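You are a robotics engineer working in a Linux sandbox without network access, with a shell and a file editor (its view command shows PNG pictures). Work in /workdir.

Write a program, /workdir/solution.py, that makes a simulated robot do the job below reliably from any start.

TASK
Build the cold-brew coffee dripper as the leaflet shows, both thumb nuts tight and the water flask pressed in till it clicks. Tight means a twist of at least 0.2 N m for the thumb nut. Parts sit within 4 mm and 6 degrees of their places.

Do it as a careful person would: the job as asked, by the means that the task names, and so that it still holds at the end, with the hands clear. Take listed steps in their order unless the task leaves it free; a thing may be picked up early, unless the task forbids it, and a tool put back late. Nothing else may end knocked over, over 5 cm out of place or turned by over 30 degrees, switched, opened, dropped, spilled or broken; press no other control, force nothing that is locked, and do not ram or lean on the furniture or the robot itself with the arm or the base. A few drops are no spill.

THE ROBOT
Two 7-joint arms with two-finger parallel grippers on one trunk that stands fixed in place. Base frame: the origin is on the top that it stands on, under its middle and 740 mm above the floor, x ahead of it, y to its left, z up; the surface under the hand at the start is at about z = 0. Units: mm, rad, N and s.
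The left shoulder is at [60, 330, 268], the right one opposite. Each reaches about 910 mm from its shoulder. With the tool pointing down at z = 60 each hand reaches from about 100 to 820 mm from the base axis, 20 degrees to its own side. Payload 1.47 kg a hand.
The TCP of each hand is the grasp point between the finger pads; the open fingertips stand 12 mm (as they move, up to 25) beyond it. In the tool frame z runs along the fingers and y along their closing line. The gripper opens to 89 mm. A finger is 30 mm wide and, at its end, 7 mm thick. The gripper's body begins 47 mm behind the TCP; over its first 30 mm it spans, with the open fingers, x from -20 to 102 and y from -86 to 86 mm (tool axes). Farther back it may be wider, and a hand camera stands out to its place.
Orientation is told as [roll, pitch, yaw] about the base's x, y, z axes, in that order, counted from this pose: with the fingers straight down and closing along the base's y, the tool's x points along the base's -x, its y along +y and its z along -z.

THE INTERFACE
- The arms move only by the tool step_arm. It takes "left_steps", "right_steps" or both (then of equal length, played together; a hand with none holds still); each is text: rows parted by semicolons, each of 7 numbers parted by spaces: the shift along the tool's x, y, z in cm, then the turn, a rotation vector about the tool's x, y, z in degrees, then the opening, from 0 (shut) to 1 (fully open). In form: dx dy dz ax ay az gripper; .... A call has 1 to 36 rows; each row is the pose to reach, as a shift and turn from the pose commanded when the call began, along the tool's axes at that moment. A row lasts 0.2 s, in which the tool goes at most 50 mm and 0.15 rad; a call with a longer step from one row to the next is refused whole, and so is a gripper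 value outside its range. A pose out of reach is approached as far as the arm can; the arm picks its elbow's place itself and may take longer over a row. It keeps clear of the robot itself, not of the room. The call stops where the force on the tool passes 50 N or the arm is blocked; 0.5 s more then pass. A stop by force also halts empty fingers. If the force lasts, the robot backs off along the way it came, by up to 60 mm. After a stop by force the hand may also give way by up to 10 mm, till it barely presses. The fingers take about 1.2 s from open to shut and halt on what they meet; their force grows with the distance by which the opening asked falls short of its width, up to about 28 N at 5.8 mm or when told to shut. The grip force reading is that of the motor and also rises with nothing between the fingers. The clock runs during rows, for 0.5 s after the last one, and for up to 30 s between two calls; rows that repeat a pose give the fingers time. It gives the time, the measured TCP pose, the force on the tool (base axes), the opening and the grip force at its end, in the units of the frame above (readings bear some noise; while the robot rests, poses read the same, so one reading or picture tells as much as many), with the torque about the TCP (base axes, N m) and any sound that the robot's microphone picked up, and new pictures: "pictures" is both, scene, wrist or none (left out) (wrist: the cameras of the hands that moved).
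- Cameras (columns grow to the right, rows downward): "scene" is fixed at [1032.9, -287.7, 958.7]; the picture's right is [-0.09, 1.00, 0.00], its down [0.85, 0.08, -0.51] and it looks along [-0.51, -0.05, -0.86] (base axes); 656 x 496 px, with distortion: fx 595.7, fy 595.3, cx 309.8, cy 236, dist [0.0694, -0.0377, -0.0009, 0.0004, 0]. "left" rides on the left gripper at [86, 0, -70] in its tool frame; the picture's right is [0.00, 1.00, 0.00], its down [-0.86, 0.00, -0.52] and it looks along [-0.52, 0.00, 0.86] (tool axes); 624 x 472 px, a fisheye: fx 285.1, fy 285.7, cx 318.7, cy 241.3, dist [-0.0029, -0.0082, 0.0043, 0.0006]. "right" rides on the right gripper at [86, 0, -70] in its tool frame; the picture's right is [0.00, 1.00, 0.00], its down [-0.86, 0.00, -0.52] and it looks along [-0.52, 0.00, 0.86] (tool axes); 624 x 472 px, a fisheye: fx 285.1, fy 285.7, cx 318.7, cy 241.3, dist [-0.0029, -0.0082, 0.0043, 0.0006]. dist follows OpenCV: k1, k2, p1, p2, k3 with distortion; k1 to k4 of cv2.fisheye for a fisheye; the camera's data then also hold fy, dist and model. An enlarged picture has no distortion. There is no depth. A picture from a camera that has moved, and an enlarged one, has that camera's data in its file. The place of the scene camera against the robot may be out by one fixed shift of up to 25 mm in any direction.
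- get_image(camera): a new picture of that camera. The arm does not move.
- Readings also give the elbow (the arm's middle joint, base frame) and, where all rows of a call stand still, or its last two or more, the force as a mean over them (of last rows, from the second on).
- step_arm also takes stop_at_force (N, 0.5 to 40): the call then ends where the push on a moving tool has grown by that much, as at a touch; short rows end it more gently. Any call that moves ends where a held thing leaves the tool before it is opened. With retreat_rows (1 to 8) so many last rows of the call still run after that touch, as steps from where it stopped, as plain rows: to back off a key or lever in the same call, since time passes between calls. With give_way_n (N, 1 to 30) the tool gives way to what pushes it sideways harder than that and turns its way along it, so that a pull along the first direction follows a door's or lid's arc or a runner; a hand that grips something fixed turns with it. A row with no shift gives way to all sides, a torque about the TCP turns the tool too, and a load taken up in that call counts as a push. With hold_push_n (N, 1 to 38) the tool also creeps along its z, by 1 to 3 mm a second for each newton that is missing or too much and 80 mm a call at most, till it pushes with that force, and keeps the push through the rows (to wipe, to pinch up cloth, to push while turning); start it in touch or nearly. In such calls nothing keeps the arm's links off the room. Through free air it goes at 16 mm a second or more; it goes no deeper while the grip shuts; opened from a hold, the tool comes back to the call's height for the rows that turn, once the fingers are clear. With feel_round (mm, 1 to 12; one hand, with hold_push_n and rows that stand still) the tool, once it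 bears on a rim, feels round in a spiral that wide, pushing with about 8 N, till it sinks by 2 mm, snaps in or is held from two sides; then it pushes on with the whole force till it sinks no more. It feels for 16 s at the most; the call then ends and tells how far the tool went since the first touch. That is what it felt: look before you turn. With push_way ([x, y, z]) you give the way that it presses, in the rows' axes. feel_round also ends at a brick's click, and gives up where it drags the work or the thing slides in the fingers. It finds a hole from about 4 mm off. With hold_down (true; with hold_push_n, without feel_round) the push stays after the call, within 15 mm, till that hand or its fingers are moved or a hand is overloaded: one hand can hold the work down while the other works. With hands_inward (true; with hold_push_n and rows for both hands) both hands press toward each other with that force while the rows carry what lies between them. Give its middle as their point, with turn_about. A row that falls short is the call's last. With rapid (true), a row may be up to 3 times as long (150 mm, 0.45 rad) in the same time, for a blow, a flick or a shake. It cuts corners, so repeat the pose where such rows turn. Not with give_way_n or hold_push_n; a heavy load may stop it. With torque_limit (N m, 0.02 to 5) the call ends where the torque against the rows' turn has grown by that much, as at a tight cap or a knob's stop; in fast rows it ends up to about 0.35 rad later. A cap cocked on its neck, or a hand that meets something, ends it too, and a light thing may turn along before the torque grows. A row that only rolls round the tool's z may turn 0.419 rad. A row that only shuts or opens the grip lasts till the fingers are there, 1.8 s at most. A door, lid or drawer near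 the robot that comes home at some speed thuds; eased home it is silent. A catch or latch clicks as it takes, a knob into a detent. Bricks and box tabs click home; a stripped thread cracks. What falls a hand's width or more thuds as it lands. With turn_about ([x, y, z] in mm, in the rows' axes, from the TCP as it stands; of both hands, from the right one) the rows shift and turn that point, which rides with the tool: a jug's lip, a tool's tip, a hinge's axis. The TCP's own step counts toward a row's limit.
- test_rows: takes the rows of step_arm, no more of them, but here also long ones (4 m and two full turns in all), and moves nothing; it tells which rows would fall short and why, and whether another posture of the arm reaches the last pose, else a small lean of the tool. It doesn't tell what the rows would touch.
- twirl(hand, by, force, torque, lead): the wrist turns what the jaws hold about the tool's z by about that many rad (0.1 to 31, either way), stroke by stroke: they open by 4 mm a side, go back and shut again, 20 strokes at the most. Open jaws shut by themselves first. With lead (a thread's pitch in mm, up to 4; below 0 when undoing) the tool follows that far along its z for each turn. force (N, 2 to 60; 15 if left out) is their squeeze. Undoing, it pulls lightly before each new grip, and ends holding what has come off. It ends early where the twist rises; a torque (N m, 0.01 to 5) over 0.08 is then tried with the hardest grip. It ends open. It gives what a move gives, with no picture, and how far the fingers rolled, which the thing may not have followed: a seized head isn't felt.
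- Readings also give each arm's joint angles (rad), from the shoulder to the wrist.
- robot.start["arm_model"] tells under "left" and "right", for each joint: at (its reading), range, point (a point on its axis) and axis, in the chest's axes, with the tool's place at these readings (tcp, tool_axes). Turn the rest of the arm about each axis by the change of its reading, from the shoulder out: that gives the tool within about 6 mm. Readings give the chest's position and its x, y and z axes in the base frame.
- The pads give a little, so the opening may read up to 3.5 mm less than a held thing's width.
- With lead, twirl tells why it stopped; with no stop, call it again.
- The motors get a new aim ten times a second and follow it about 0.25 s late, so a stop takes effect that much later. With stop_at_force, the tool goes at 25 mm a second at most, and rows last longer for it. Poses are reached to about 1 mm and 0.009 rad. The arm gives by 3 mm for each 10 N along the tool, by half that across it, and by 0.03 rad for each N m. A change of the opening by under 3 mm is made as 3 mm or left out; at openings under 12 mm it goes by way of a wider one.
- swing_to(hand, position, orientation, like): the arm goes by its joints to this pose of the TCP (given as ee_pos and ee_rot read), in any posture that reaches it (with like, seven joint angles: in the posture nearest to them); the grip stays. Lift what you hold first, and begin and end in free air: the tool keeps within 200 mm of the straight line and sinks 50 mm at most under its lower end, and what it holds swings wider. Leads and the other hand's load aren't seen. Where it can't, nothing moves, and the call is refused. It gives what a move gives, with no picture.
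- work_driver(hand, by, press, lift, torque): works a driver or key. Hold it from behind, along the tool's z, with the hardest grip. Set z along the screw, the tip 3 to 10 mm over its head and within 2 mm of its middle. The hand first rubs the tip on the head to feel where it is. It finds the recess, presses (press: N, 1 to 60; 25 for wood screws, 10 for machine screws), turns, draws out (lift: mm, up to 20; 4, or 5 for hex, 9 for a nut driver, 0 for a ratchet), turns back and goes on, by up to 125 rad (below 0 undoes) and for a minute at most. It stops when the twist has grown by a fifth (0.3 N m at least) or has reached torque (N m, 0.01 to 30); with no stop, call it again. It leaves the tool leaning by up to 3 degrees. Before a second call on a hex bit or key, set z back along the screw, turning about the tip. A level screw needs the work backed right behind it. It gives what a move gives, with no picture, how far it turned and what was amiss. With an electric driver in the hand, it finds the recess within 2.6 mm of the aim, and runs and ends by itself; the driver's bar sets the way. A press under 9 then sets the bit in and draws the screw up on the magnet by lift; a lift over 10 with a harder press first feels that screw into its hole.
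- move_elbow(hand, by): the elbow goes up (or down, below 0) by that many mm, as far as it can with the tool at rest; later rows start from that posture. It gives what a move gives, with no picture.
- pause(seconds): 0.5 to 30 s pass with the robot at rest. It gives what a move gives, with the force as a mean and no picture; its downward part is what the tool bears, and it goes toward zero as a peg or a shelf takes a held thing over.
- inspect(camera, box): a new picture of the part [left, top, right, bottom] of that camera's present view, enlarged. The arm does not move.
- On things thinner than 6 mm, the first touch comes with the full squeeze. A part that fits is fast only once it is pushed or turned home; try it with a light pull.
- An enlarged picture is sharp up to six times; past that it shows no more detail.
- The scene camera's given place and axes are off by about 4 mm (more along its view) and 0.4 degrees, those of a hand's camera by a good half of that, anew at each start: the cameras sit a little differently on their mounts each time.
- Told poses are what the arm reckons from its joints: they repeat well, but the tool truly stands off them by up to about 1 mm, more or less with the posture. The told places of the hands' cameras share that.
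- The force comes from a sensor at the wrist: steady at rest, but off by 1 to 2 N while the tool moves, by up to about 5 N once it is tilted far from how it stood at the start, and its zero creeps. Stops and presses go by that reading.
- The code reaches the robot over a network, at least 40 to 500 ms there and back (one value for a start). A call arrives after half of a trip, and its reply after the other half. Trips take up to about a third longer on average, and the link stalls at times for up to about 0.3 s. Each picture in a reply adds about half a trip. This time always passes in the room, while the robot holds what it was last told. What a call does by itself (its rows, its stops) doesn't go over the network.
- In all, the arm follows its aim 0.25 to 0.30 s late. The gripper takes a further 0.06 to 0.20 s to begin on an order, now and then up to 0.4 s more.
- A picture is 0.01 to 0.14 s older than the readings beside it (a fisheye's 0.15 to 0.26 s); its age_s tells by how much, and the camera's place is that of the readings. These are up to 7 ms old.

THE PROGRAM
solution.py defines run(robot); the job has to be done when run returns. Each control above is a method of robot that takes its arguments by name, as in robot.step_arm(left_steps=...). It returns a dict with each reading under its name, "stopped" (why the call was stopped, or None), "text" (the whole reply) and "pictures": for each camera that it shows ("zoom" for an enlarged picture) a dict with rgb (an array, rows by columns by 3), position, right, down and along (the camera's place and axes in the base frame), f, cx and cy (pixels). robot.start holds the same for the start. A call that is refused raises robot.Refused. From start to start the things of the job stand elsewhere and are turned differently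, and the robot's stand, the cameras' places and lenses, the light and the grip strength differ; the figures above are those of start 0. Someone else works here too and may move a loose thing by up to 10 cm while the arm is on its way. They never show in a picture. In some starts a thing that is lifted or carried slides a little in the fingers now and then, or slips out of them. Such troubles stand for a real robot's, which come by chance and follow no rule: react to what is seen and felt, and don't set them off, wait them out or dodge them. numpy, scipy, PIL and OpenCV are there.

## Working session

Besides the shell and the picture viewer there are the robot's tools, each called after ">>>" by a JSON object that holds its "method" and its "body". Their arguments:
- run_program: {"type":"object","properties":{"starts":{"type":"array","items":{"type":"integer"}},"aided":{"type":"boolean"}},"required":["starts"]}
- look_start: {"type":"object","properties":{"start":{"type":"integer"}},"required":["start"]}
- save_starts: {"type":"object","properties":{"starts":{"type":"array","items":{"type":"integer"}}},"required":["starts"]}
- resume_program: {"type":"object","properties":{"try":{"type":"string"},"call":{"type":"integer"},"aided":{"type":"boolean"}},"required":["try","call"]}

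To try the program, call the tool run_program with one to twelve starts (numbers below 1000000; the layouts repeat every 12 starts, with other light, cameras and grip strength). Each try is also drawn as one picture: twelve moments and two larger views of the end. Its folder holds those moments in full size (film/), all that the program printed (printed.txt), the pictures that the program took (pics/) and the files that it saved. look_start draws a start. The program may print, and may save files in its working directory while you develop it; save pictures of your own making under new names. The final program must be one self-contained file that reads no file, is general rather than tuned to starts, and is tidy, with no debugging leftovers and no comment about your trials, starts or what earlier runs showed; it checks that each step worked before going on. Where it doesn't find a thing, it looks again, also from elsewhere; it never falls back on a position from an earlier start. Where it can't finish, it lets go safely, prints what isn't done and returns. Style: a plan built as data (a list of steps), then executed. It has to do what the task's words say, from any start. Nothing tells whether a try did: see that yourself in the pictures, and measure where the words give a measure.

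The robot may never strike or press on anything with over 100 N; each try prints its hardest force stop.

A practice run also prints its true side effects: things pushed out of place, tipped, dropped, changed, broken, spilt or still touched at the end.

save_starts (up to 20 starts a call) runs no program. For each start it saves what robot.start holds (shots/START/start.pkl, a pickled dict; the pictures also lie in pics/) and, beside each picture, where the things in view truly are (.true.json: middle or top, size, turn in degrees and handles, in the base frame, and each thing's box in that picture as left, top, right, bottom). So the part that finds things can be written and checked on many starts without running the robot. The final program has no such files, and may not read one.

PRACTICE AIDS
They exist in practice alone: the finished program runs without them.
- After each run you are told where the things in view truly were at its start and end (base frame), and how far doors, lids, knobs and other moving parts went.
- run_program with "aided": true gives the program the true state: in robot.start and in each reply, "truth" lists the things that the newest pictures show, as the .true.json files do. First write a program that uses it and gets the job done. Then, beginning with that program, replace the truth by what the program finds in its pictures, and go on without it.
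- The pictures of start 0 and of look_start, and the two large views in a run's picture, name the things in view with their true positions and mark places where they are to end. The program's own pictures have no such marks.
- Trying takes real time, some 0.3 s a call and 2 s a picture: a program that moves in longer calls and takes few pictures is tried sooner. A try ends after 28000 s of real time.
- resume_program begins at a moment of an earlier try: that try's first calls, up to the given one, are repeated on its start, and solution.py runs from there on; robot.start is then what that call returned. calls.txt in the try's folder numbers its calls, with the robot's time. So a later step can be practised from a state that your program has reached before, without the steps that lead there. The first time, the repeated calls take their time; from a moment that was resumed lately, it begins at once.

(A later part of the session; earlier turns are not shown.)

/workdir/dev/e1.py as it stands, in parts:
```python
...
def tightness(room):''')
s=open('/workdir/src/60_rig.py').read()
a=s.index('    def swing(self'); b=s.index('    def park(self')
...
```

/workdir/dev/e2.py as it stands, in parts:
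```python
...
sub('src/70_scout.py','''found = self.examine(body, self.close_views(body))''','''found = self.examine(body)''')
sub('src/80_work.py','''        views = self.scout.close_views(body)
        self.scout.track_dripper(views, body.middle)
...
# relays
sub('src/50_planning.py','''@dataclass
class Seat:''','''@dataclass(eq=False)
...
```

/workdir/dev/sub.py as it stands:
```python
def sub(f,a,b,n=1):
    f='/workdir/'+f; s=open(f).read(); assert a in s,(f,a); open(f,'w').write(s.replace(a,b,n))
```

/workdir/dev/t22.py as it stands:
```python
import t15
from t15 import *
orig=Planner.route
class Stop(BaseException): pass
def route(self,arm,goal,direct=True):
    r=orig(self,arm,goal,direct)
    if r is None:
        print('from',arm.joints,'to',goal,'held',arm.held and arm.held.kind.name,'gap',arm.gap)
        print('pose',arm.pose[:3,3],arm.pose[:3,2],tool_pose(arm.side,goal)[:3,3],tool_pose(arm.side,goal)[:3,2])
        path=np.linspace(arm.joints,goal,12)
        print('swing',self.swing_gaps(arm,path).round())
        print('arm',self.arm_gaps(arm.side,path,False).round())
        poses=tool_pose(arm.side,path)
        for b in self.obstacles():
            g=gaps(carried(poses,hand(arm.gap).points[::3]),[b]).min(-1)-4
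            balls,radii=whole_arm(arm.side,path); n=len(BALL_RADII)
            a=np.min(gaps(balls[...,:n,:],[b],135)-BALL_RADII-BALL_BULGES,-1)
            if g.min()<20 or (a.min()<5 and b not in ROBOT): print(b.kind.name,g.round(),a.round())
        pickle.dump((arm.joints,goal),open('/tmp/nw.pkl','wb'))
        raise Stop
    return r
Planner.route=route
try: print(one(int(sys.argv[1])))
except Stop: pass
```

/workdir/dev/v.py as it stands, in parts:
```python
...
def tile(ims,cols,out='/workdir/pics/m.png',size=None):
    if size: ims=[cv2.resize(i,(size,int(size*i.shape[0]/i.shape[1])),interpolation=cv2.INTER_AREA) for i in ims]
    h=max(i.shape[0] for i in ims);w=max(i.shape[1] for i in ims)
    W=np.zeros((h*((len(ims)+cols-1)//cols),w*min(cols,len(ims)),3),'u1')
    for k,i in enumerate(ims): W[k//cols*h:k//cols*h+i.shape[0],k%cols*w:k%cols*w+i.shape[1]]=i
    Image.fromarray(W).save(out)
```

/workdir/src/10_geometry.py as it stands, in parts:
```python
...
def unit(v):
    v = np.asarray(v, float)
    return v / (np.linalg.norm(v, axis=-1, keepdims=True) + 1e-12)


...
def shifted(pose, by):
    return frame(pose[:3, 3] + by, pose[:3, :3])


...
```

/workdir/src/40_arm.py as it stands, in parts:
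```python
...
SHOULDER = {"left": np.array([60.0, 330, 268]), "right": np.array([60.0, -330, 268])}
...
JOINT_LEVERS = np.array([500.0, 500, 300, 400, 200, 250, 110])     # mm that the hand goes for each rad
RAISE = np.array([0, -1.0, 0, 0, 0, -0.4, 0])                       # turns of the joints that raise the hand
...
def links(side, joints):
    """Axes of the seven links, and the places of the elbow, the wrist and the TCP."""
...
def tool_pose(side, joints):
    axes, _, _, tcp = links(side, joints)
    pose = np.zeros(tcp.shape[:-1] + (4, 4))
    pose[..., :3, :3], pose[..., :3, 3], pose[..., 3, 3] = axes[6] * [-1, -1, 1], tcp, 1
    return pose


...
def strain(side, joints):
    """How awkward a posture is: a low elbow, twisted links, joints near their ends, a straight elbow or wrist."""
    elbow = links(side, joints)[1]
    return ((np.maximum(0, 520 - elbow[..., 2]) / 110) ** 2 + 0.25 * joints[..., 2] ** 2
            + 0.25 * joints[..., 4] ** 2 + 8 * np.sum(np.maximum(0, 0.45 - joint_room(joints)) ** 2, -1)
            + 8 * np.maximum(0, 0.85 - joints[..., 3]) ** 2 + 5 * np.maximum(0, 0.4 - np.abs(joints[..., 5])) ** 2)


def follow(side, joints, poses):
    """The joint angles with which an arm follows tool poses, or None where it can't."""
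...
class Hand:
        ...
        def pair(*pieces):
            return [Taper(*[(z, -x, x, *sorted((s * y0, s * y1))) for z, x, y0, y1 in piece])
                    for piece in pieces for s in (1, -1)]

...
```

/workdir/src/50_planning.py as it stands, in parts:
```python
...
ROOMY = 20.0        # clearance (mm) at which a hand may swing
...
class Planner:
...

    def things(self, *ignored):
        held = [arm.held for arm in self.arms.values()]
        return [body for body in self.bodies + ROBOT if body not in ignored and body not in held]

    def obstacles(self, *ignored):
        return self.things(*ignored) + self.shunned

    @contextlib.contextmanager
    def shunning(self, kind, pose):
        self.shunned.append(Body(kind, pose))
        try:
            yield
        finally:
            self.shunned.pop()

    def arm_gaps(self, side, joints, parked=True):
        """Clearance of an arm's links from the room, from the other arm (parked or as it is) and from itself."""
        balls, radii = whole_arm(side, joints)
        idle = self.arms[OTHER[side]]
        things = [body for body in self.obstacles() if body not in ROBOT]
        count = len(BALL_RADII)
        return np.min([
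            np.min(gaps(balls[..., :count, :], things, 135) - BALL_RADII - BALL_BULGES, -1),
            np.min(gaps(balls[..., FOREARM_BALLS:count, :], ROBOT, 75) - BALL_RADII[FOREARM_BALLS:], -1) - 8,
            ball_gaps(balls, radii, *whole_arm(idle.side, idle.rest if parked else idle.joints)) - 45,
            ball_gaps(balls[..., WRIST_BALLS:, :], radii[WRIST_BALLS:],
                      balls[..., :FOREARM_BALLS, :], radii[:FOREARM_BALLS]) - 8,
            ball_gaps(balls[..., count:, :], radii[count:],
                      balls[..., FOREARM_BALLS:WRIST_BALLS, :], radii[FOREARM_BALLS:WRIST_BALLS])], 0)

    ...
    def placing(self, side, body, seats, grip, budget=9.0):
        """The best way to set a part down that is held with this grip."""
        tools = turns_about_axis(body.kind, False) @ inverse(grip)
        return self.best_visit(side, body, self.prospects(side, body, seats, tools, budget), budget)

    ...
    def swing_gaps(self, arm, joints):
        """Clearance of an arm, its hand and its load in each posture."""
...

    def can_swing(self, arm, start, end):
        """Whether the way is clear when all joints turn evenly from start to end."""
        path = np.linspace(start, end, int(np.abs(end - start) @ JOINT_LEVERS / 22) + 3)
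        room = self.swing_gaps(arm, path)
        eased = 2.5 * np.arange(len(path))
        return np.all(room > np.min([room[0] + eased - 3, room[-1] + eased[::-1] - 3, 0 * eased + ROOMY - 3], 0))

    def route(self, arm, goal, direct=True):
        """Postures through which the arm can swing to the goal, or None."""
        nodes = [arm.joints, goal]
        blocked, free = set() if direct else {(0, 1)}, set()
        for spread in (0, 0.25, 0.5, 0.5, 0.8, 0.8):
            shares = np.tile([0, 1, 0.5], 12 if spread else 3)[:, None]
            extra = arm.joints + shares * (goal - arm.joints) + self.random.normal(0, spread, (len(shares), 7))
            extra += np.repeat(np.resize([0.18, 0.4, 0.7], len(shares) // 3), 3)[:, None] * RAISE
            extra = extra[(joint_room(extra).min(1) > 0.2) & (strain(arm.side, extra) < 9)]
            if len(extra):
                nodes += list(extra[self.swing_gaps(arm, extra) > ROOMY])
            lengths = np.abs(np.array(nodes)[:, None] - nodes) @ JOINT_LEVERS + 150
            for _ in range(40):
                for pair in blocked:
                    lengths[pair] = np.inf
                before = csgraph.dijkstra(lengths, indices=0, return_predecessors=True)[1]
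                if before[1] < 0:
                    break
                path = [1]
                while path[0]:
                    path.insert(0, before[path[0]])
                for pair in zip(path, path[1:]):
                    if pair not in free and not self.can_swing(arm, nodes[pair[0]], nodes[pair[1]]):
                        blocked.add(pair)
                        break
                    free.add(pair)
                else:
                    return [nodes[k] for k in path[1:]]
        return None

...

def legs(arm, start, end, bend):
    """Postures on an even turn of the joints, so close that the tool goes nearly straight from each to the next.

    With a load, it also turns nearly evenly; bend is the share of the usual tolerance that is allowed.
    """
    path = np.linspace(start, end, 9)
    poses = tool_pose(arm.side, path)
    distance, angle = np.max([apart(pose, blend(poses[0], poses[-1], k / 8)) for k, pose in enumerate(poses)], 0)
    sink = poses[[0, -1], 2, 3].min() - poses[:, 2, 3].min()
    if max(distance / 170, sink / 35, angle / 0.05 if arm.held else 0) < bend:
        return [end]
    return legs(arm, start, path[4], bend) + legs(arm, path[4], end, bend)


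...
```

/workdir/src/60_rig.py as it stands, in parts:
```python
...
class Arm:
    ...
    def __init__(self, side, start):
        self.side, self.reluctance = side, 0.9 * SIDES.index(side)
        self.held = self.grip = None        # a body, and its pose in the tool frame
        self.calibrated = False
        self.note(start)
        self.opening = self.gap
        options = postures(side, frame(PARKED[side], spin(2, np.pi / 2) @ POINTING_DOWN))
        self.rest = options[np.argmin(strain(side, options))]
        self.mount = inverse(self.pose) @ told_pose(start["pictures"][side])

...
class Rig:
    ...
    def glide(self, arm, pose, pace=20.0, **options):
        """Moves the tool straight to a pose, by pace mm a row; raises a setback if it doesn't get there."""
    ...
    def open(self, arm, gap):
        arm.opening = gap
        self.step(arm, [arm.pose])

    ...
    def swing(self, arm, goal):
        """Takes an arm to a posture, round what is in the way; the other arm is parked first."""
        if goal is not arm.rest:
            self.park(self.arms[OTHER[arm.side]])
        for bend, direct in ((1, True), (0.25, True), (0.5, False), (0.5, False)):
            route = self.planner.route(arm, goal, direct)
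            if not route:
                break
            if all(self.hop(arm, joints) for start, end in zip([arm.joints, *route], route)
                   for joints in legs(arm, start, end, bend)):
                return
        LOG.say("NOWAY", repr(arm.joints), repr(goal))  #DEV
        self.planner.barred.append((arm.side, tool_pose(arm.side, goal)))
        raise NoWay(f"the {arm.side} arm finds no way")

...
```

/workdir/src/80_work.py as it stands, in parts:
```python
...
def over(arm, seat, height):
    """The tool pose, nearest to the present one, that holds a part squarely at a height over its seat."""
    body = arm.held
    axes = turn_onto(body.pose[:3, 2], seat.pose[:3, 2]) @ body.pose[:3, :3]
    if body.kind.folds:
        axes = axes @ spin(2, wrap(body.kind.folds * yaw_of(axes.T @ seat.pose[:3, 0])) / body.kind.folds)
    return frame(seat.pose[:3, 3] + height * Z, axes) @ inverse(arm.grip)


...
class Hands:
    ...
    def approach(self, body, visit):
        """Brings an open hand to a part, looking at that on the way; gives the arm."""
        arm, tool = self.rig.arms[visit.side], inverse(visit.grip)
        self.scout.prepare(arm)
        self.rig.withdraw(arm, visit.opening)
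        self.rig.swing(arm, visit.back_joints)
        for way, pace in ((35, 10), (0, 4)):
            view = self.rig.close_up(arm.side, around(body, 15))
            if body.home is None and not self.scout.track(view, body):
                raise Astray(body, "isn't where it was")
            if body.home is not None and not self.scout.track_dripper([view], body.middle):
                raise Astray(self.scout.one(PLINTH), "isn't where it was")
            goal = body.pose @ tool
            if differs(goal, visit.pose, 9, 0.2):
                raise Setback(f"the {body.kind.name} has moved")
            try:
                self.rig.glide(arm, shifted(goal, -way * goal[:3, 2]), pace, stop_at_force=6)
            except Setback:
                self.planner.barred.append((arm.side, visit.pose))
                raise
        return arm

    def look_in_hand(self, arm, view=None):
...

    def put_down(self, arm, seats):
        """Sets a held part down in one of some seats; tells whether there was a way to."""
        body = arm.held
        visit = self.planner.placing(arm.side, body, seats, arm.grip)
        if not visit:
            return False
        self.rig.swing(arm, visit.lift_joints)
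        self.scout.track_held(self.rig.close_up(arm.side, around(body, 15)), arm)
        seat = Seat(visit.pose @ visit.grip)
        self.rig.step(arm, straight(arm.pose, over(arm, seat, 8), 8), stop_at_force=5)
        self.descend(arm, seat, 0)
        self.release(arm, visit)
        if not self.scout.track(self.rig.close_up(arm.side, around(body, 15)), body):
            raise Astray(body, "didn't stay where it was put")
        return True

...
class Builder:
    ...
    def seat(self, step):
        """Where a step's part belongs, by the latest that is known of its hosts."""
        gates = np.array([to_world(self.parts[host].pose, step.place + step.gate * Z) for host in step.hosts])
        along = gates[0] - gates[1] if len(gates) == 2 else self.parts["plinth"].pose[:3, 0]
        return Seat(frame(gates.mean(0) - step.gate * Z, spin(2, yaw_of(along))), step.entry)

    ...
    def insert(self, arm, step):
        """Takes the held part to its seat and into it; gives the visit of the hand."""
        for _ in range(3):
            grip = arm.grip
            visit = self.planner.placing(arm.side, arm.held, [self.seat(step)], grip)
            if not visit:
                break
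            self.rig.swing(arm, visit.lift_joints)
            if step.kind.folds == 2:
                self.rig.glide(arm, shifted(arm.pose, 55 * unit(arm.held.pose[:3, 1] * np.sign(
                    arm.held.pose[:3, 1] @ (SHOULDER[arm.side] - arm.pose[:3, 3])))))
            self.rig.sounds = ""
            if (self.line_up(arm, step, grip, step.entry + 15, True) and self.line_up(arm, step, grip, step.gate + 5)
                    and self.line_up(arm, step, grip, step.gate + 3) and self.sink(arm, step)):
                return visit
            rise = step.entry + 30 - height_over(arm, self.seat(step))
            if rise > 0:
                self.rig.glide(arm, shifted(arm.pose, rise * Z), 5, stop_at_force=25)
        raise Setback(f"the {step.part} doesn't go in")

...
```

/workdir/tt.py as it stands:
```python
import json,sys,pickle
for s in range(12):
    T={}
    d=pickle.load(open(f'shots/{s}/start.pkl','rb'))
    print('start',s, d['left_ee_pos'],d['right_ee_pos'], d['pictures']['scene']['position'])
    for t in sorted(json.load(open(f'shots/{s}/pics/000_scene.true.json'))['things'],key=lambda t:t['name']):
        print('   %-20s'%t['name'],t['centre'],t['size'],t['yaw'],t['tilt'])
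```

```bash
cd /workdir/dev; cat > e3.py <<'EOF'
from sub import *
sub('src/50_planning.py','''            shares = np.tile([0, 1, 0.5], 12 if spread else 3)[:, None]
            extra = arm.joints + shares * (goal - arm.joints) + self.random.normal(0, spread, (len(shares), 7))
            extra += np.repeat(np.resize([0.18, 0.4, 0.7], len(shares) // 3), 3)[:, None] * RAISE
''','''            shares = np.tile([0, 1, 0.5], 12 if spread else 3)[:, None] * np.ones(7)
            if spread:
                shares[::2] = self.random.integers(2, size=shares[::2].shape)
            extra = arm.joints + shares * (goal - arm.joints) + self.random.normal(0, spread, shares.shape)
            extra += np.repeat(np.resize([0.18, 0.4, 0.7], len(shares) // 3), 3)[:, None] * RAISE
''')
sub('src/50_planning.py','for spread in (0, 0.25, 0.5, 0.5, 0.8, 0.8):','for spread in (0, 0.05, 0.25, 0.25, 0.5, 0.5, 0.8, 0.8):')
sub('src/50_planning.py','''    def arm_gaps(self, side''','''    @contextlib.contextmanager
    def venturing(self, side, pose):
        """Bars a tool pose if what is tried for it fails."""
        self.barred.append((side, pose))
        yield
        self.barred[:] = [entry for entry in self.barred if entry[1] is not pose]

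    def arm_gaps(self, side''')
sub('src/80_work.py','''        self.rig.swing(arm, visit.back_joints)
''','''        with self.planner.venturing(arm.side, visit.pose):
            self.rig.swing(arm, visit.back_joints)
''')
sub('src/80_work.py','''            try:
                self.rig.glide(arm, shifted(goal, -way * goal[:3, 2]), pace, stop_at_force=6)
            except Setback:
                self.planner.barred.append((arm.side, visit.pose))
                raise
''','''            with self.planner.venturing(arm.side, visit.pose):
                self.rig.glide(arm, shifted(goal, -way * goal[:3, 2]), pace, stop_at_force=6)
''')
sub('src/80_work.py','''        body = arm.held
        visit = self.planner.placing(arm.side, body, seats, arm.grip)
        if not visit:
            return False
        self.rig.swing(arm, visit.lift_joints)
''','''        body = arm.held
        visit = self.carry(arm, seats)
        if not visit:
            return False
''')
sub('src/80_work.py','''    def put_down(self, arm, seats):''','''    def carry(self, arm, seats):
        """Takes a held part to above one of some seats; gives the visit there, or None if there is no way."""
        for _ in range(4):
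            visit = self.planner.placing(arm.side, arm.held, seats, arm.grip)
            with contextlib.suppress(NoWay):
                if visit:
                    with self.planner.venturing(arm.side, visit.pose):
                        self.rig.swing(arm, visit.lift_joints)
                return visit
        return None

    def put_down(self, arm, seats):''')
sub('src/80_work.py','''            visit = self.planner.placing(arm.side, arm.held, [self.seat(step)], grip)
            if not visit:
                break
            self.rig.swing(arm, visit.lift_joints)
''','''            visit = self.hands.carry(arm, [self.seat(step)])
            if not visit:
                break
''')
EOF
python3 e3.py; time python3 t15.py 2 0 1 3
```

```text
set in the carafe: the right arm finds no way
set in the carafe: the right arm finds no way
2 left 0 swings 66 left-arm 1 74s relays 1 NOWAY ([ 0.37,  0.72,  0.04,  1.45, -0.41,  2.04, -0.35]) ([ 1.85, -0.34,  0.52,  2.78, -0.4 ,  1.24, -0.59]) | SETBACK the right arm finds no way 
0 left 0 swings 63 left-arm 1 33s relays 0 
1 left 0 swings 62 left-arm 1 46s relays 1 
3 left 0 swings 62 left-arm 1 39s relays 0 NOWAY ([ 0.23,  0.73,  0.22,  1.46, -0.48,  2.08, -0.27]) ([ 1.63, -0.37,  0.43,  2.81, -0.46,  1.25, -0.61]) | SETBACK the right arm finds no way 
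real	1m53.643s
user	3m8.074s
sys	0m0.318s
```

```bash
cd /workdir/dev; cat > e4.py <<'EOF'
from sub import *
sub('src/40_arm.py','''    """How awkward a posture is: a low elbow, twisted links, joints near their ends, a straight elbow or wrist."""
    elbow = links(side, joints)[1]
    return ((np.maximum(0, 520 - elbow[..., 2]) / 110) ** 2 + 0.25 * joints[..., 2] ** 2
''','''    """How awkward a posture is: elbow low, wrist behind the mast, links twisted or straight, joints near their ends."""
    _, elbow, wrist, _ = links(side, joints)
    behind = np.clip(1 - wrist[..., 0] / 100, 0, 1) * (np.abs(wrist[..., 1]) < SHOULDER["left"][1])
    return ((np.maximum(0, 520 - elbow[..., 2]) / 110) ** 2 + 4 * behind + 0.25 * joints[..., 2] ** 2
''')
EOF
python3 e4.py; time python3 t15.py 2 3 4 5 6 7 8 10 11
```

```text
set in the flask: the right arm finds no way
2 left 0 swings 60 left-arm 1 67s relays 1 NOWAY ([ 0.72,  0.42, -0.27,  1.45, -0.28,  2.27, -0.43]) ([ 1.04, -0.52, -0.02,  2.9 , -0.21,  1.29,  1.7 ]) | SETBACK the right arm finds no way 
3 left 0 swings 62 left-arm 1 35s relays 0 
4 left 0 swings 58 left-arm 1 26s relays 0 
5 left 0 swings 80 left-arm 1 96s relays 0 NOWAY ([ 0.37,  0.72,  0.03,  1.45, -0.41,  2.04, -0.35]) ([ 0.35, -0.5 , -1.89,  2.72,  0.04,  1.3 , -2.01]) | SETBACK the right arm finds no way  | NOWAY ([ 0.37,  0.72,  0.03,  1.45, -0.41,  2.04, -0.35]) ([-1.21,  0.31, -0.24,  2.56, -2.71, -1.11,  0.44]) | SETBACK the right arm finds no way 
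6 left 0 swings 70 left-arm 1 45s relays 1 
7 left 0 swings 66 left-arm 1 45s relays 1 
8 left 0 swings 69 left-arm 1 70s relays 1 
10 left 0 swings 77 left-arm 1 65s relays 0 
11 left 0 swings 62 left-arm 1 34s relays 0 
real	4m17.286s
user	7m59.339s
sys	0m0.414s
```

```bash
cd /workdir/dev; (python3 t22.py 5 > /tmp/a5 &  python3 t22.py 2 > /tmp/a2; wait); cat /tmp/a5 /tmp/a2; cd ..; python3 tt.py | grep -A16 -E "^(start )?5\b" | head -40
```

```text
from [ 0.37  0.72  0.03  1.45 -0.41  2.04 -0.35] to [ 0.35 -0.5  -1.89  2.72  0.04  1.3  -2.01] held None gap 67.00393000000001
pose [ 456.81 -269.67  155.15] [-0.64 -0.64 -0.42] [ 167.98 -418.53   73.67] [ 0.27  0.86 -0.43]
swing [ 24.  -6.   6.  24.  24.  19.  -6.  -6. -16.  -6.   3.  24.]
arm [ 23.  23.  23.  23.  23.  23.  23.   0. -34.  11.  21.  23.]
post [24. -6.  6. 24. 24. 24. 24. 24. 24. 24. 24. 24.] [30. 30. 30. 30. 30. 30. 30. 30. 30. 30. 30. 30.]
leaflet [24. 24. 24. 24. 24. 19. -6. -6. -6. -6.  3. 24.] [ 30.  30.  30.  30.  30.  30.  30.   0. -34.  11.  21.  30.]
from [ 0.72  0.42 -0.27  1.45 -0.28  2.27 -0.43] to [ 1.04 -0.52 -0.02  2.9  -0.21  1.29  1.7 ] held None gap 84.00161
pose [ 401.62 -221.64  310.28] [-0.61 -0.61 -0.5 ] [ 168.12 -235.65  104.9 ] [-0.09 -0.52 -0.85]
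swing [24. 24. 16.  1. -2. -9. -9. -8.  6. -6. -8. 14.]
arm [23. 23. 23. 23. 23. 23. 23. 23. 23. 23. 23. 23.]
post [24. 24. 24. 20. 20.  9. -2.  2. 18. -6. -8. 14.] [30. 30. 30. 30. 30. 30. 30. 30. 30. 30. 30. 30.]
narrow shelf [24. 24. 18.  5. -1. -9. -9. -8.  6.  3.  5. 24.] [30. 30. 30. 30. 30. 30. 30. 30. 30. 30. 30. 30.]
valve [24. 24. 18.  1. -2.  9. 24. 24. 24. 24. 24. 24.] [30. 30. 30. 30. 30. 30. 30. 30. 30. 30. 30. 30.]
thumb nut [24. 24. 16. 12. 22. -0. -8. -3. 12.  9. 15. 24.] [30. 30. 30. 30. 30. 30. 30. 30. 30. 30. 30. 30.]
start 5 [318.6, -31.9, 370.6] [403.9, -497.5, 272.4] [548.6 433.2 987.7]
   drip sieve           [160.0, 96.0, 25.0] [46.0, 46.0, 40.0] -120.0 16
   drip valve           [204.0, 48.0, 28.0] [42.0, 42.0, 46.0] 110.0 67
   dripper leaflet      [354.0, -698.0, 133.0] [420.0, 193.0, 265.0] 121.0 0
   dripper parts board  [396.0, -226.0, 20.0] [740.0, 340.0, 39.0] 135.0 0
   dripper plinth       [354.0, -269.0, 30.0] [210.0, 110.0, 38.0] 135.0 0
   flask lid            [88.0, -186.0, 21.0] [58.0, 58.0, 30.0] -43.0 16
   grounds glass        [284.0, -91.0, 46.0] [55.0, 55.0, 70.0] 23.0 0
   narrow shelf         [587.0, -474.0, 24.0] [190.0, 54.0, 10.0] -135.0 0
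   small carafe         [190.0, -343.0, 28.0] [58.0, 58.0, 79.0] -36.0 92
   stepped post         [438.0, -184.0, 27.0] [16.0, 16.0, 246.0] 48.0 90
   stepped post         [484.0, -138.0, 27.0] [16.0, 16.0, 246.0] 48.0 90
   thumb nut            [474.0, -68.0, 19.0] [27.0, 27.0, 16.0] 70.0 0
   thumb nut            [343.0, -407.0, 19.0] [27.0, 27.0, 16.0] -152.0 0
   water flask          [134.0, 13.0, 40.0] [58.0, 58.0, 85.0] 144.0 90
   wide shelf           [509.0, -396.0, 24.0] [190.0, 74.0, 10.0] -135.0 0
start 6 [317.7, -46.0, 370.0] [347.4, -538.5, 348.4] [1213.9 -363.7  840.1]
```

```bash
cd /workdir/dev; cat > e5.py <<'EOF'
from sub import *
sub('src/50_planning.py','''    def route(self, arm, goal, direct=True):
        """Postures through which the arm can swing to the goal, or None."""
        nodes = [arm.joints, goal]
        blocked, free = set() if direct else {(0, 1)}, set()
        for spread in (0, 0.05, 0.25, 0.25, 0.5, 0.5, 0.8, 0.8):
            shares = np.tile([0, 1, 0.5], 12 if spread else 3)[:, None] * np.ones(7)
            if spread:
                shares[::2] = self.random.integers(2, size=shares[::2].shape)
            extra = arm.joints + shares * (goal - arm.joints) + self.random.normal(0, spread, shares.shape)
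            extra += np.repeat(np.resize([0.18, 0.4, 0.7], len(shares) // 3), 3)[:, None] * RAISE
''','''    def waypoints(self, arm, goal):
        """Batches of postures through which a way to a goal may lead, the likeliest first."""
        for spread in (0, 0.05, 0.25, 0.25, 0.5, 0.5, 0.8, 0.8):
            shares = np.tile([0, 1, 0.5], 12 if spread else 3)[:, None] * np.ones(7)
            if spread:
                shares[::2] = self.random.integers(2, size=shares[::2].shape)
            raised = np.repeat(np.resize([0.18, 0.4, 0.7], len(shares) // 3), 3)[:, None] * RAISE
            yield arm.joints + shares * (goal - arm.joints) + raised + self.random.normal(0, spread, shares.shape)
            if not spread:
                yield np.array([goal, *escapes(arm.side, arm.joints), *escapes(arm.side, goal)])

    def route(self, arm, goal, direct=True):
        """Postures through which the arm can swing to the goal, or None."""
        nodes = [arm.joints, goal]
        blocked, free = set() if direct else {(0, 1)}, set()
        for extra in self.waypoints(arm, goal):
''')
sub('src/50_planning.py','''def legs(arm''','''def escapes(side, joints):
    """Postures on straight ways up and back from a posture."""
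    pose = tool_pose(side, joints)
    for direction in (Z, -pose[:3, 2], unit(Z - pose[:3, 2])):
        path = [joints]
        for way in range(50, 301, 50):
            path = follow(side, path[-1], [shifted(pose, way * direction)])
            if path is None:
                break
            yield path[-1]


def legs(arm''')
sub('src/50_planning.py','''yield np.array([goal, *escapes(arm.side, arm.joints), *escapes(arm.side, goal)])''','''yield np.reshape([*escapes(arm.side, arm.joints), *escapes(arm.side, goal)], (-1, 7))''')
EOF
python3 e5.py; time python3 t15.py 2 5
```

```text
set in the flask: the right arm finds no way
set in the carafe: the right arm finds no way
set in the carafe: the right arm finds no way
2 left 0 swings 60 left-arm 1 67s relays 1 NOWAY ([ 0.72,  0.42, -0.27,  1.45, -0.28,  2.27, -0.43]) ([ 1.04, -0.52, -0.02,  2.9 , -0.21,  1.29,  1.7 ]) | SETBACK the right arm finds no way 
5 left 0 swings 77 left-arm 1 101s relays 0 NOWAY ([ 0.37,  0.72,  0.03,  1.45, -0.41,  2.04, -0.35]) ([ 0.35, -0.5 , -1.89,  2.72,  0.04,  1.3 , -2.01]) | SETBACK the right arm finds no way  | NOWAY ([ 0.37,  0.72,  0.03,  1.45, -0.41,  2.04, -0.35]) ([-1.21,  0.31, -0.24,  2.56, -2.71, -1.11,  0.44]) | SETBACK the right arm finds no way 
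real	1m42.013s
user	2m46.990s
sys	0m0.208s
```

```bash
cd /workdir/dev; python3 - <<'EOF'
s=open('t22.py').read()
s=s.replace("        pickle.dump","""        E=np.reshape([*escapes(arm.side,goal)],(-1,7))
        for e in E: print(e,tool_pose(arm.side,e)[:3,3].round(),self.swing_gaps(arm,e[None]).round(),strain(arm.side,e).round(1),self.can_swing(arm,e,goal),self.can_swing(arm,arm.joints,e))
        pickle.dump""")
open('t22.py','w').write(s)
EOF
(python3 t22.py 5 > /tmp/a5 &  python3 t22.py 2 > /tmp/a2; wait); cat /tmp/a5 /tmp/a2
```

```text
from [ 0.37  0.72  0.03  1.45 -0.41  2.04 -0.35] to [ 0.35 -0.5  -1.89  2.72  0.04  1.3  -2.01] held None gap 67.00393000000001
pose [ 456.81 -269.67  155.15] [-0.64 -0.64 -0.42] [ 167.98 -418.53   73.67] [ 0.27  0.86 -0.43]
swing [ 24.  -6.   6.  24.  24.  19.  -6.  -6. -16.  -6.   3.  24.]
arm [ 23.  23.  23.  23.  23.  23.  23.   0. -34.  11.  21.  23.]
post [24. -6.  6. 24. 24. 24. 24. 24. 24. 24. 24. 24.] [30. 30. 30. 30. 30. 30. 30. 30. 30. 30. 30. 30.]
leaflet [24. 24. 24. 24. 24. 19. -6. -6. -6. -6.  3. 24.] [ 30.  30.  30.  30.  30.  30.  30.   0. -34.  11.  21.  30.]
[-0.03 -0.37 -1.45  2.72  0.17  1.48 -2.06] [ 168. -419.  124.] [24.] 0.5 True False
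[-0.35 -0.46 -1.11  2.69  0.19  1.63 -1.97] [ 168. -419.  174.] [24.] 0.3 True False
[-0.44 -0.6  -0.99  2.64  0.21  1.77 -1.82] [ 168. -419.  224.] [16.] 0.3 False False
[-0.48 -0.69 -0.89  2.57  0.26  1.89 -1.71] [ 168. -419.  274.] [23.] 0.2 False False
[-0.49 -0.74 -0.82  2.47  0.33  2.   -1.6 ] [ 168. -419.  324.] [24.] 0.2 False False
[-0.49 -0.76 -0.77  2.36  0.41  2.1  -1.51] [ 168. -419.  374.] [24.] 0.2 False False
[ 0.36 -0.51 -1.9   2.57  0.03  1.44 -2.01] [ 155. -462.   95.] [23.] 0.9 True False
[ 0.4  -0.54 -1.94  2.42  0.01  1.56 -1.99] [ 141. -505.  117.] [24.] 0.9 True False
[ 0.46 -0.59 -1.99  2.24 -0.01  1.69 -1.96] [ 128. -548.  139.] [-6.] 1.0 False False
[ 0.54 -0.65 -2.03  2.06 -0.03  1.81 -1.93] [ 114. -591.  160.] [-46.] 1.1 True False
[ 0.62 -0.72 -2.08  1.85 -0.05  1.93 -1.9 ] [ 101. -634.  182.] [-91.] 1.3 True False
[ 0.73 -0.81 -2.12  1.61 -0.07  2.07 -1.87] [  87. -677.  203.] [-131.] 1.5 True False
[ 0.18 -0.41 -1.7   2.63  0.11  1.48 -2.05] [ 160. -444.  116.] [20.] 0.7 True False
[ 0.04 -0.36 -1.54  2.53  0.16  1.64 -2.06] [ 152. -469.  158.] [11.] 0.6 False False
[-0.03 -0.35 -1.47  2.4   0.17  1.79 -2.03] [ 144. -495.  201.] [16.] 0.5 False False
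[-0.02 -0.36 -1.47  2.26  0.18  1.92 -2.  ] [ 136. -520.  243.] [24.] 0.5 False False
[ 0.06 -0.35 -1.54  2.1   0.2   2.06 -1.96] [ 128. -546.  285.] [-1.] 0.6 False False
[ 0.19 -0.37 -1.65  1.92  0.22  2.18 -1.91] [ 120. -571.  327.] [-26.] 0.7 False False
from [ 0.72  0.42 -0.27  1.45 -0.28  2.27 -0.43] to [ 1.04 -0.52 -0.02  2.9  -0.21  1.29  1.7 ] held None gap 84.00161
pose [ 401.62 -221.64  310.28] [-0.61 -0.61 -0.5 ] [ 168.12 -235.65  104.9 ] [-0.09 -0.52 -0.85]
swing [24. 24. 16.  1. -2. -9. -9. -8.  6. -6. -8. 14.]
arm [23. 23. 23. 23. 23. 23. 23. 23. 23. 23. 23. 23.]
post [24. 24. 24. 20. 20.  9. -2.  2. 18. -6. -8. 14.] [30. 30. 30. 30. 30. 30. 30. 30. 30. 30. 30. 30.]
narrow shelf [24. 24. 18.  5. -1. -9. -9. -8.  6.  3.  5. 24.] [30. 30. 30. 30. 30. 30. 30. 30. 30. 30. 30. 30.]
valve [24. 24. 18.  1. -2.  9. 24. 24. 24. 24. 24. 24.] [30. 30. 30. 30. 30. 30. 30. 30. 30. 30. 30. 30.]
thumb nut [24. 24. 16. 12. 22. -0. -8. -3. 12.  9. 15. 24.] [30. 30. 30. 30. 30. 30. 30. 30. 30. 30. 30. 30.]
[ 1.05 -0.64 -0.01  2.82 -0.19  1.49  1.66] [ 168. -236.  155.] [2.] 0.1 False False
[ 1.05 -0.71 -0.01  2.71 -0.18  1.67  1.64] [ 168. -236.  205.] [21.] 0.0 False False
[ 1.05 -0.74  0.    2.58 -0.18  1.82  1.61] [ 168. -236.  255.] [24.] 0.0 False True
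[ 1.05 -0.74  0.01  2.44 -0.19  1.96  1.59] [ 168. -236.  305.] [24.] 0.0 False True
[ 1.05 -0.71  0.01  2.28 -0.19  2.09  1.56] [ 168. -236.  355.] [24.] 0.0 False True
[ 1.04 -0.66  0.02  2.1  -0.2   2.21  1.53] [ 168. -236.  405.] [24.] 0.0 False True
[ 1.06 -0.52 -0.    2.76 -0.17  1.43  1.69] [ 173. -210.  147.] [3.] 0.0 False False
[ 1.08 -0.48  0.02  2.61 -0.15  1.55  1.69] [ 178. -184.  190.] [11.] 0.0 False False
[ 1.09 -0.43  0.03  2.44 -0.13  1.67  1.69] [ 182. -158.  233.] [24.] 0.0 False True
[ 1.09 -0.37  0.05  2.26 -0.12  1.78  1.7 ] [ 187. -132.  275.] [24.] 0.0 False True
[ 1.09 -0.29  0.06  2.07 -0.12  1.89  1.7 ] [ 192. -106.  318.] [24.] 0.0 False True
[ 1.1  -0.19  0.07  1.86 -0.11  2.01  1.7 ] [196. -81. 360.] [24.] 0.0 False True
[ 1.06 -0.58 -0.01  2.78 -0.18  1.47  1.68] [ 171. -222.  153.] [1.] 0.1 False False
[ 1.06 -0.6   0.01  2.65 -0.16  1.62  1.67] [ 173. -209.  201.] [13.] 0.0 False False
[ 1.07 -0.58  0.02  2.5  -0.15  1.75  1.66] [ 175. -195.  249.] [24.] 0.0 False True
[ 1.07 -0.55  0.03  2.34 -0.15  1.88  1.65] [ 178. -182.  297.] [24.] 0.0 False True
[ 1.07 -0.49  0.04  2.16 -0.14  2.    1.64] [ 180. -168.  345.] [24.] 0.0 False True
[ 1.07 -0.42  0.05  1.97 -0.15  2.12  1.63] [ 183. -155.  393.] [24.] 0.0 False True
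```

```bash
cd /workdir/dev; cat > e6.py <<'EOF'
from sub import *
sub('src/50_planning.py','''    def can_swing(self, arm, start, end):
        """Whether the way is clear when all joints turn evenly from start to end."""
        path = np.linspace(start, end, int(np.abs(end - start) @ JOINT_LEVERS / 22) + 3)
        room = self.swing_gaps(arm, path)
        eased = 2.5 * np.arange(len(path))
        return np.all(room > np.min([room[0] + eased - 3, room[-1] + eased[::-1] - 3, 0 * eased + ROOMY - 3], 0))
''','''    def can_swing(self, arm, start, end, margin):
        """Whether the way is clear by a margin, but for its very ends, when all joints turn evenly along it."""
        path = np.linspace(start, end, int(np.abs(end - start) @ JOINT_LEVERS / (margin + 5)) + 3)
        room = self.swing_gaps(arm, path)
        eased = margin / 7 * np.arange(len(path)) - 3
        return np.all(room > np.minimum(np.minimum(room[0] + eased, room[-1] + eased[::-1]), margin))
''')
sub('src/50_planning.py','def route(self, arm, goal, direct=True):','def route(self, arm, goal, direct, margin):')
sub('src/50_planning.py','self.swing_gaps(arm, extra) > ROOMY]','self.swing_gaps(arm, extra) > margin + 3]')
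sub('src/50_planning.py','self.can_swing(arm, nodes[pair[0]], nodes[pair[1]]):','self.can_swing(arm, nodes[pair[0]], nodes[pair[1]], margin):')
sub('src/60_rig.py','''            route = self.planner.route(arm, goal, direct)
''','''            route = self.planner.route(arm, goal, direct, max(7, ROOMY - 3 - 4 * arm.dead_ends))
''')
sub('src/60_rig.py','''                   for joints in legs(arm, start, end, bend)):
                return
''','''                   for joints in legs(arm, start, end, bend)):
                arm.dead_ends = 0
                return
        arm.dead_ends += 1
''')
sub('src/60_rig.py','''        self.calibrated = False
''','''        self.calibrated = False
        self.dead_ends = 0                  # how often in a row no way was found for it
''')
EOF
python3 e6.py; sed -i 's/def route(self,arm,goal,direct=True):/def route(self,arm,goal,direct,m):/; s/orig(self,arm,goal,direct)/orig(self,arm,goal,direct,m)/' t22.py; time python3 t15.py 9 5 2; cd ..; ./build.sh dev/log.py
```

```text
set in the carafe: the right arm finds no way
set in the carafe: the right arm finds no way
set in the flask: the right arm finds no way
9 left 0 swings 96 left-arm 7 355s relays 4 
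5 left 0 swings 78 left-arm 1 107s relays 0 NOWAY ([ 0.37,  0.72,  0.03,  1.45, -0.41,  2.04, -0.35]) ([ 0.35, -0.5 , -1.89,  2.72,  0.04,  1.3 , -2.01]) | SETBACK the right arm finds no way  | NOWAY ([ 0.37,  0.72,  0.03,  1.45, -0.41,  2.04, -0.35]) ([-1.21,  0.31, -0.24,  2.56, -2.71, -1.11,  0.44]) | SETBACK the right arm finds no way 
2 left 0 swings 60 left-arm 1 64s relays 1 NOWAY ([ 0.72,  0.42, -0.27,  1.45, -0.28,  2.27, -0.43]) ([ 1.04, -0.52, -0.02,  2.9 , -0.21,  1.29,  1.7 ]) | SETBACK the right arm finds no way 
2514 solution.py
real	5m56.104s
user	8m34.579s
sys	0m0.321s
```

```bash
cd /workdir; ls runs | tail -5
```

```text
017_start33
018_start0
018_start1
019_start0
020_start24
```

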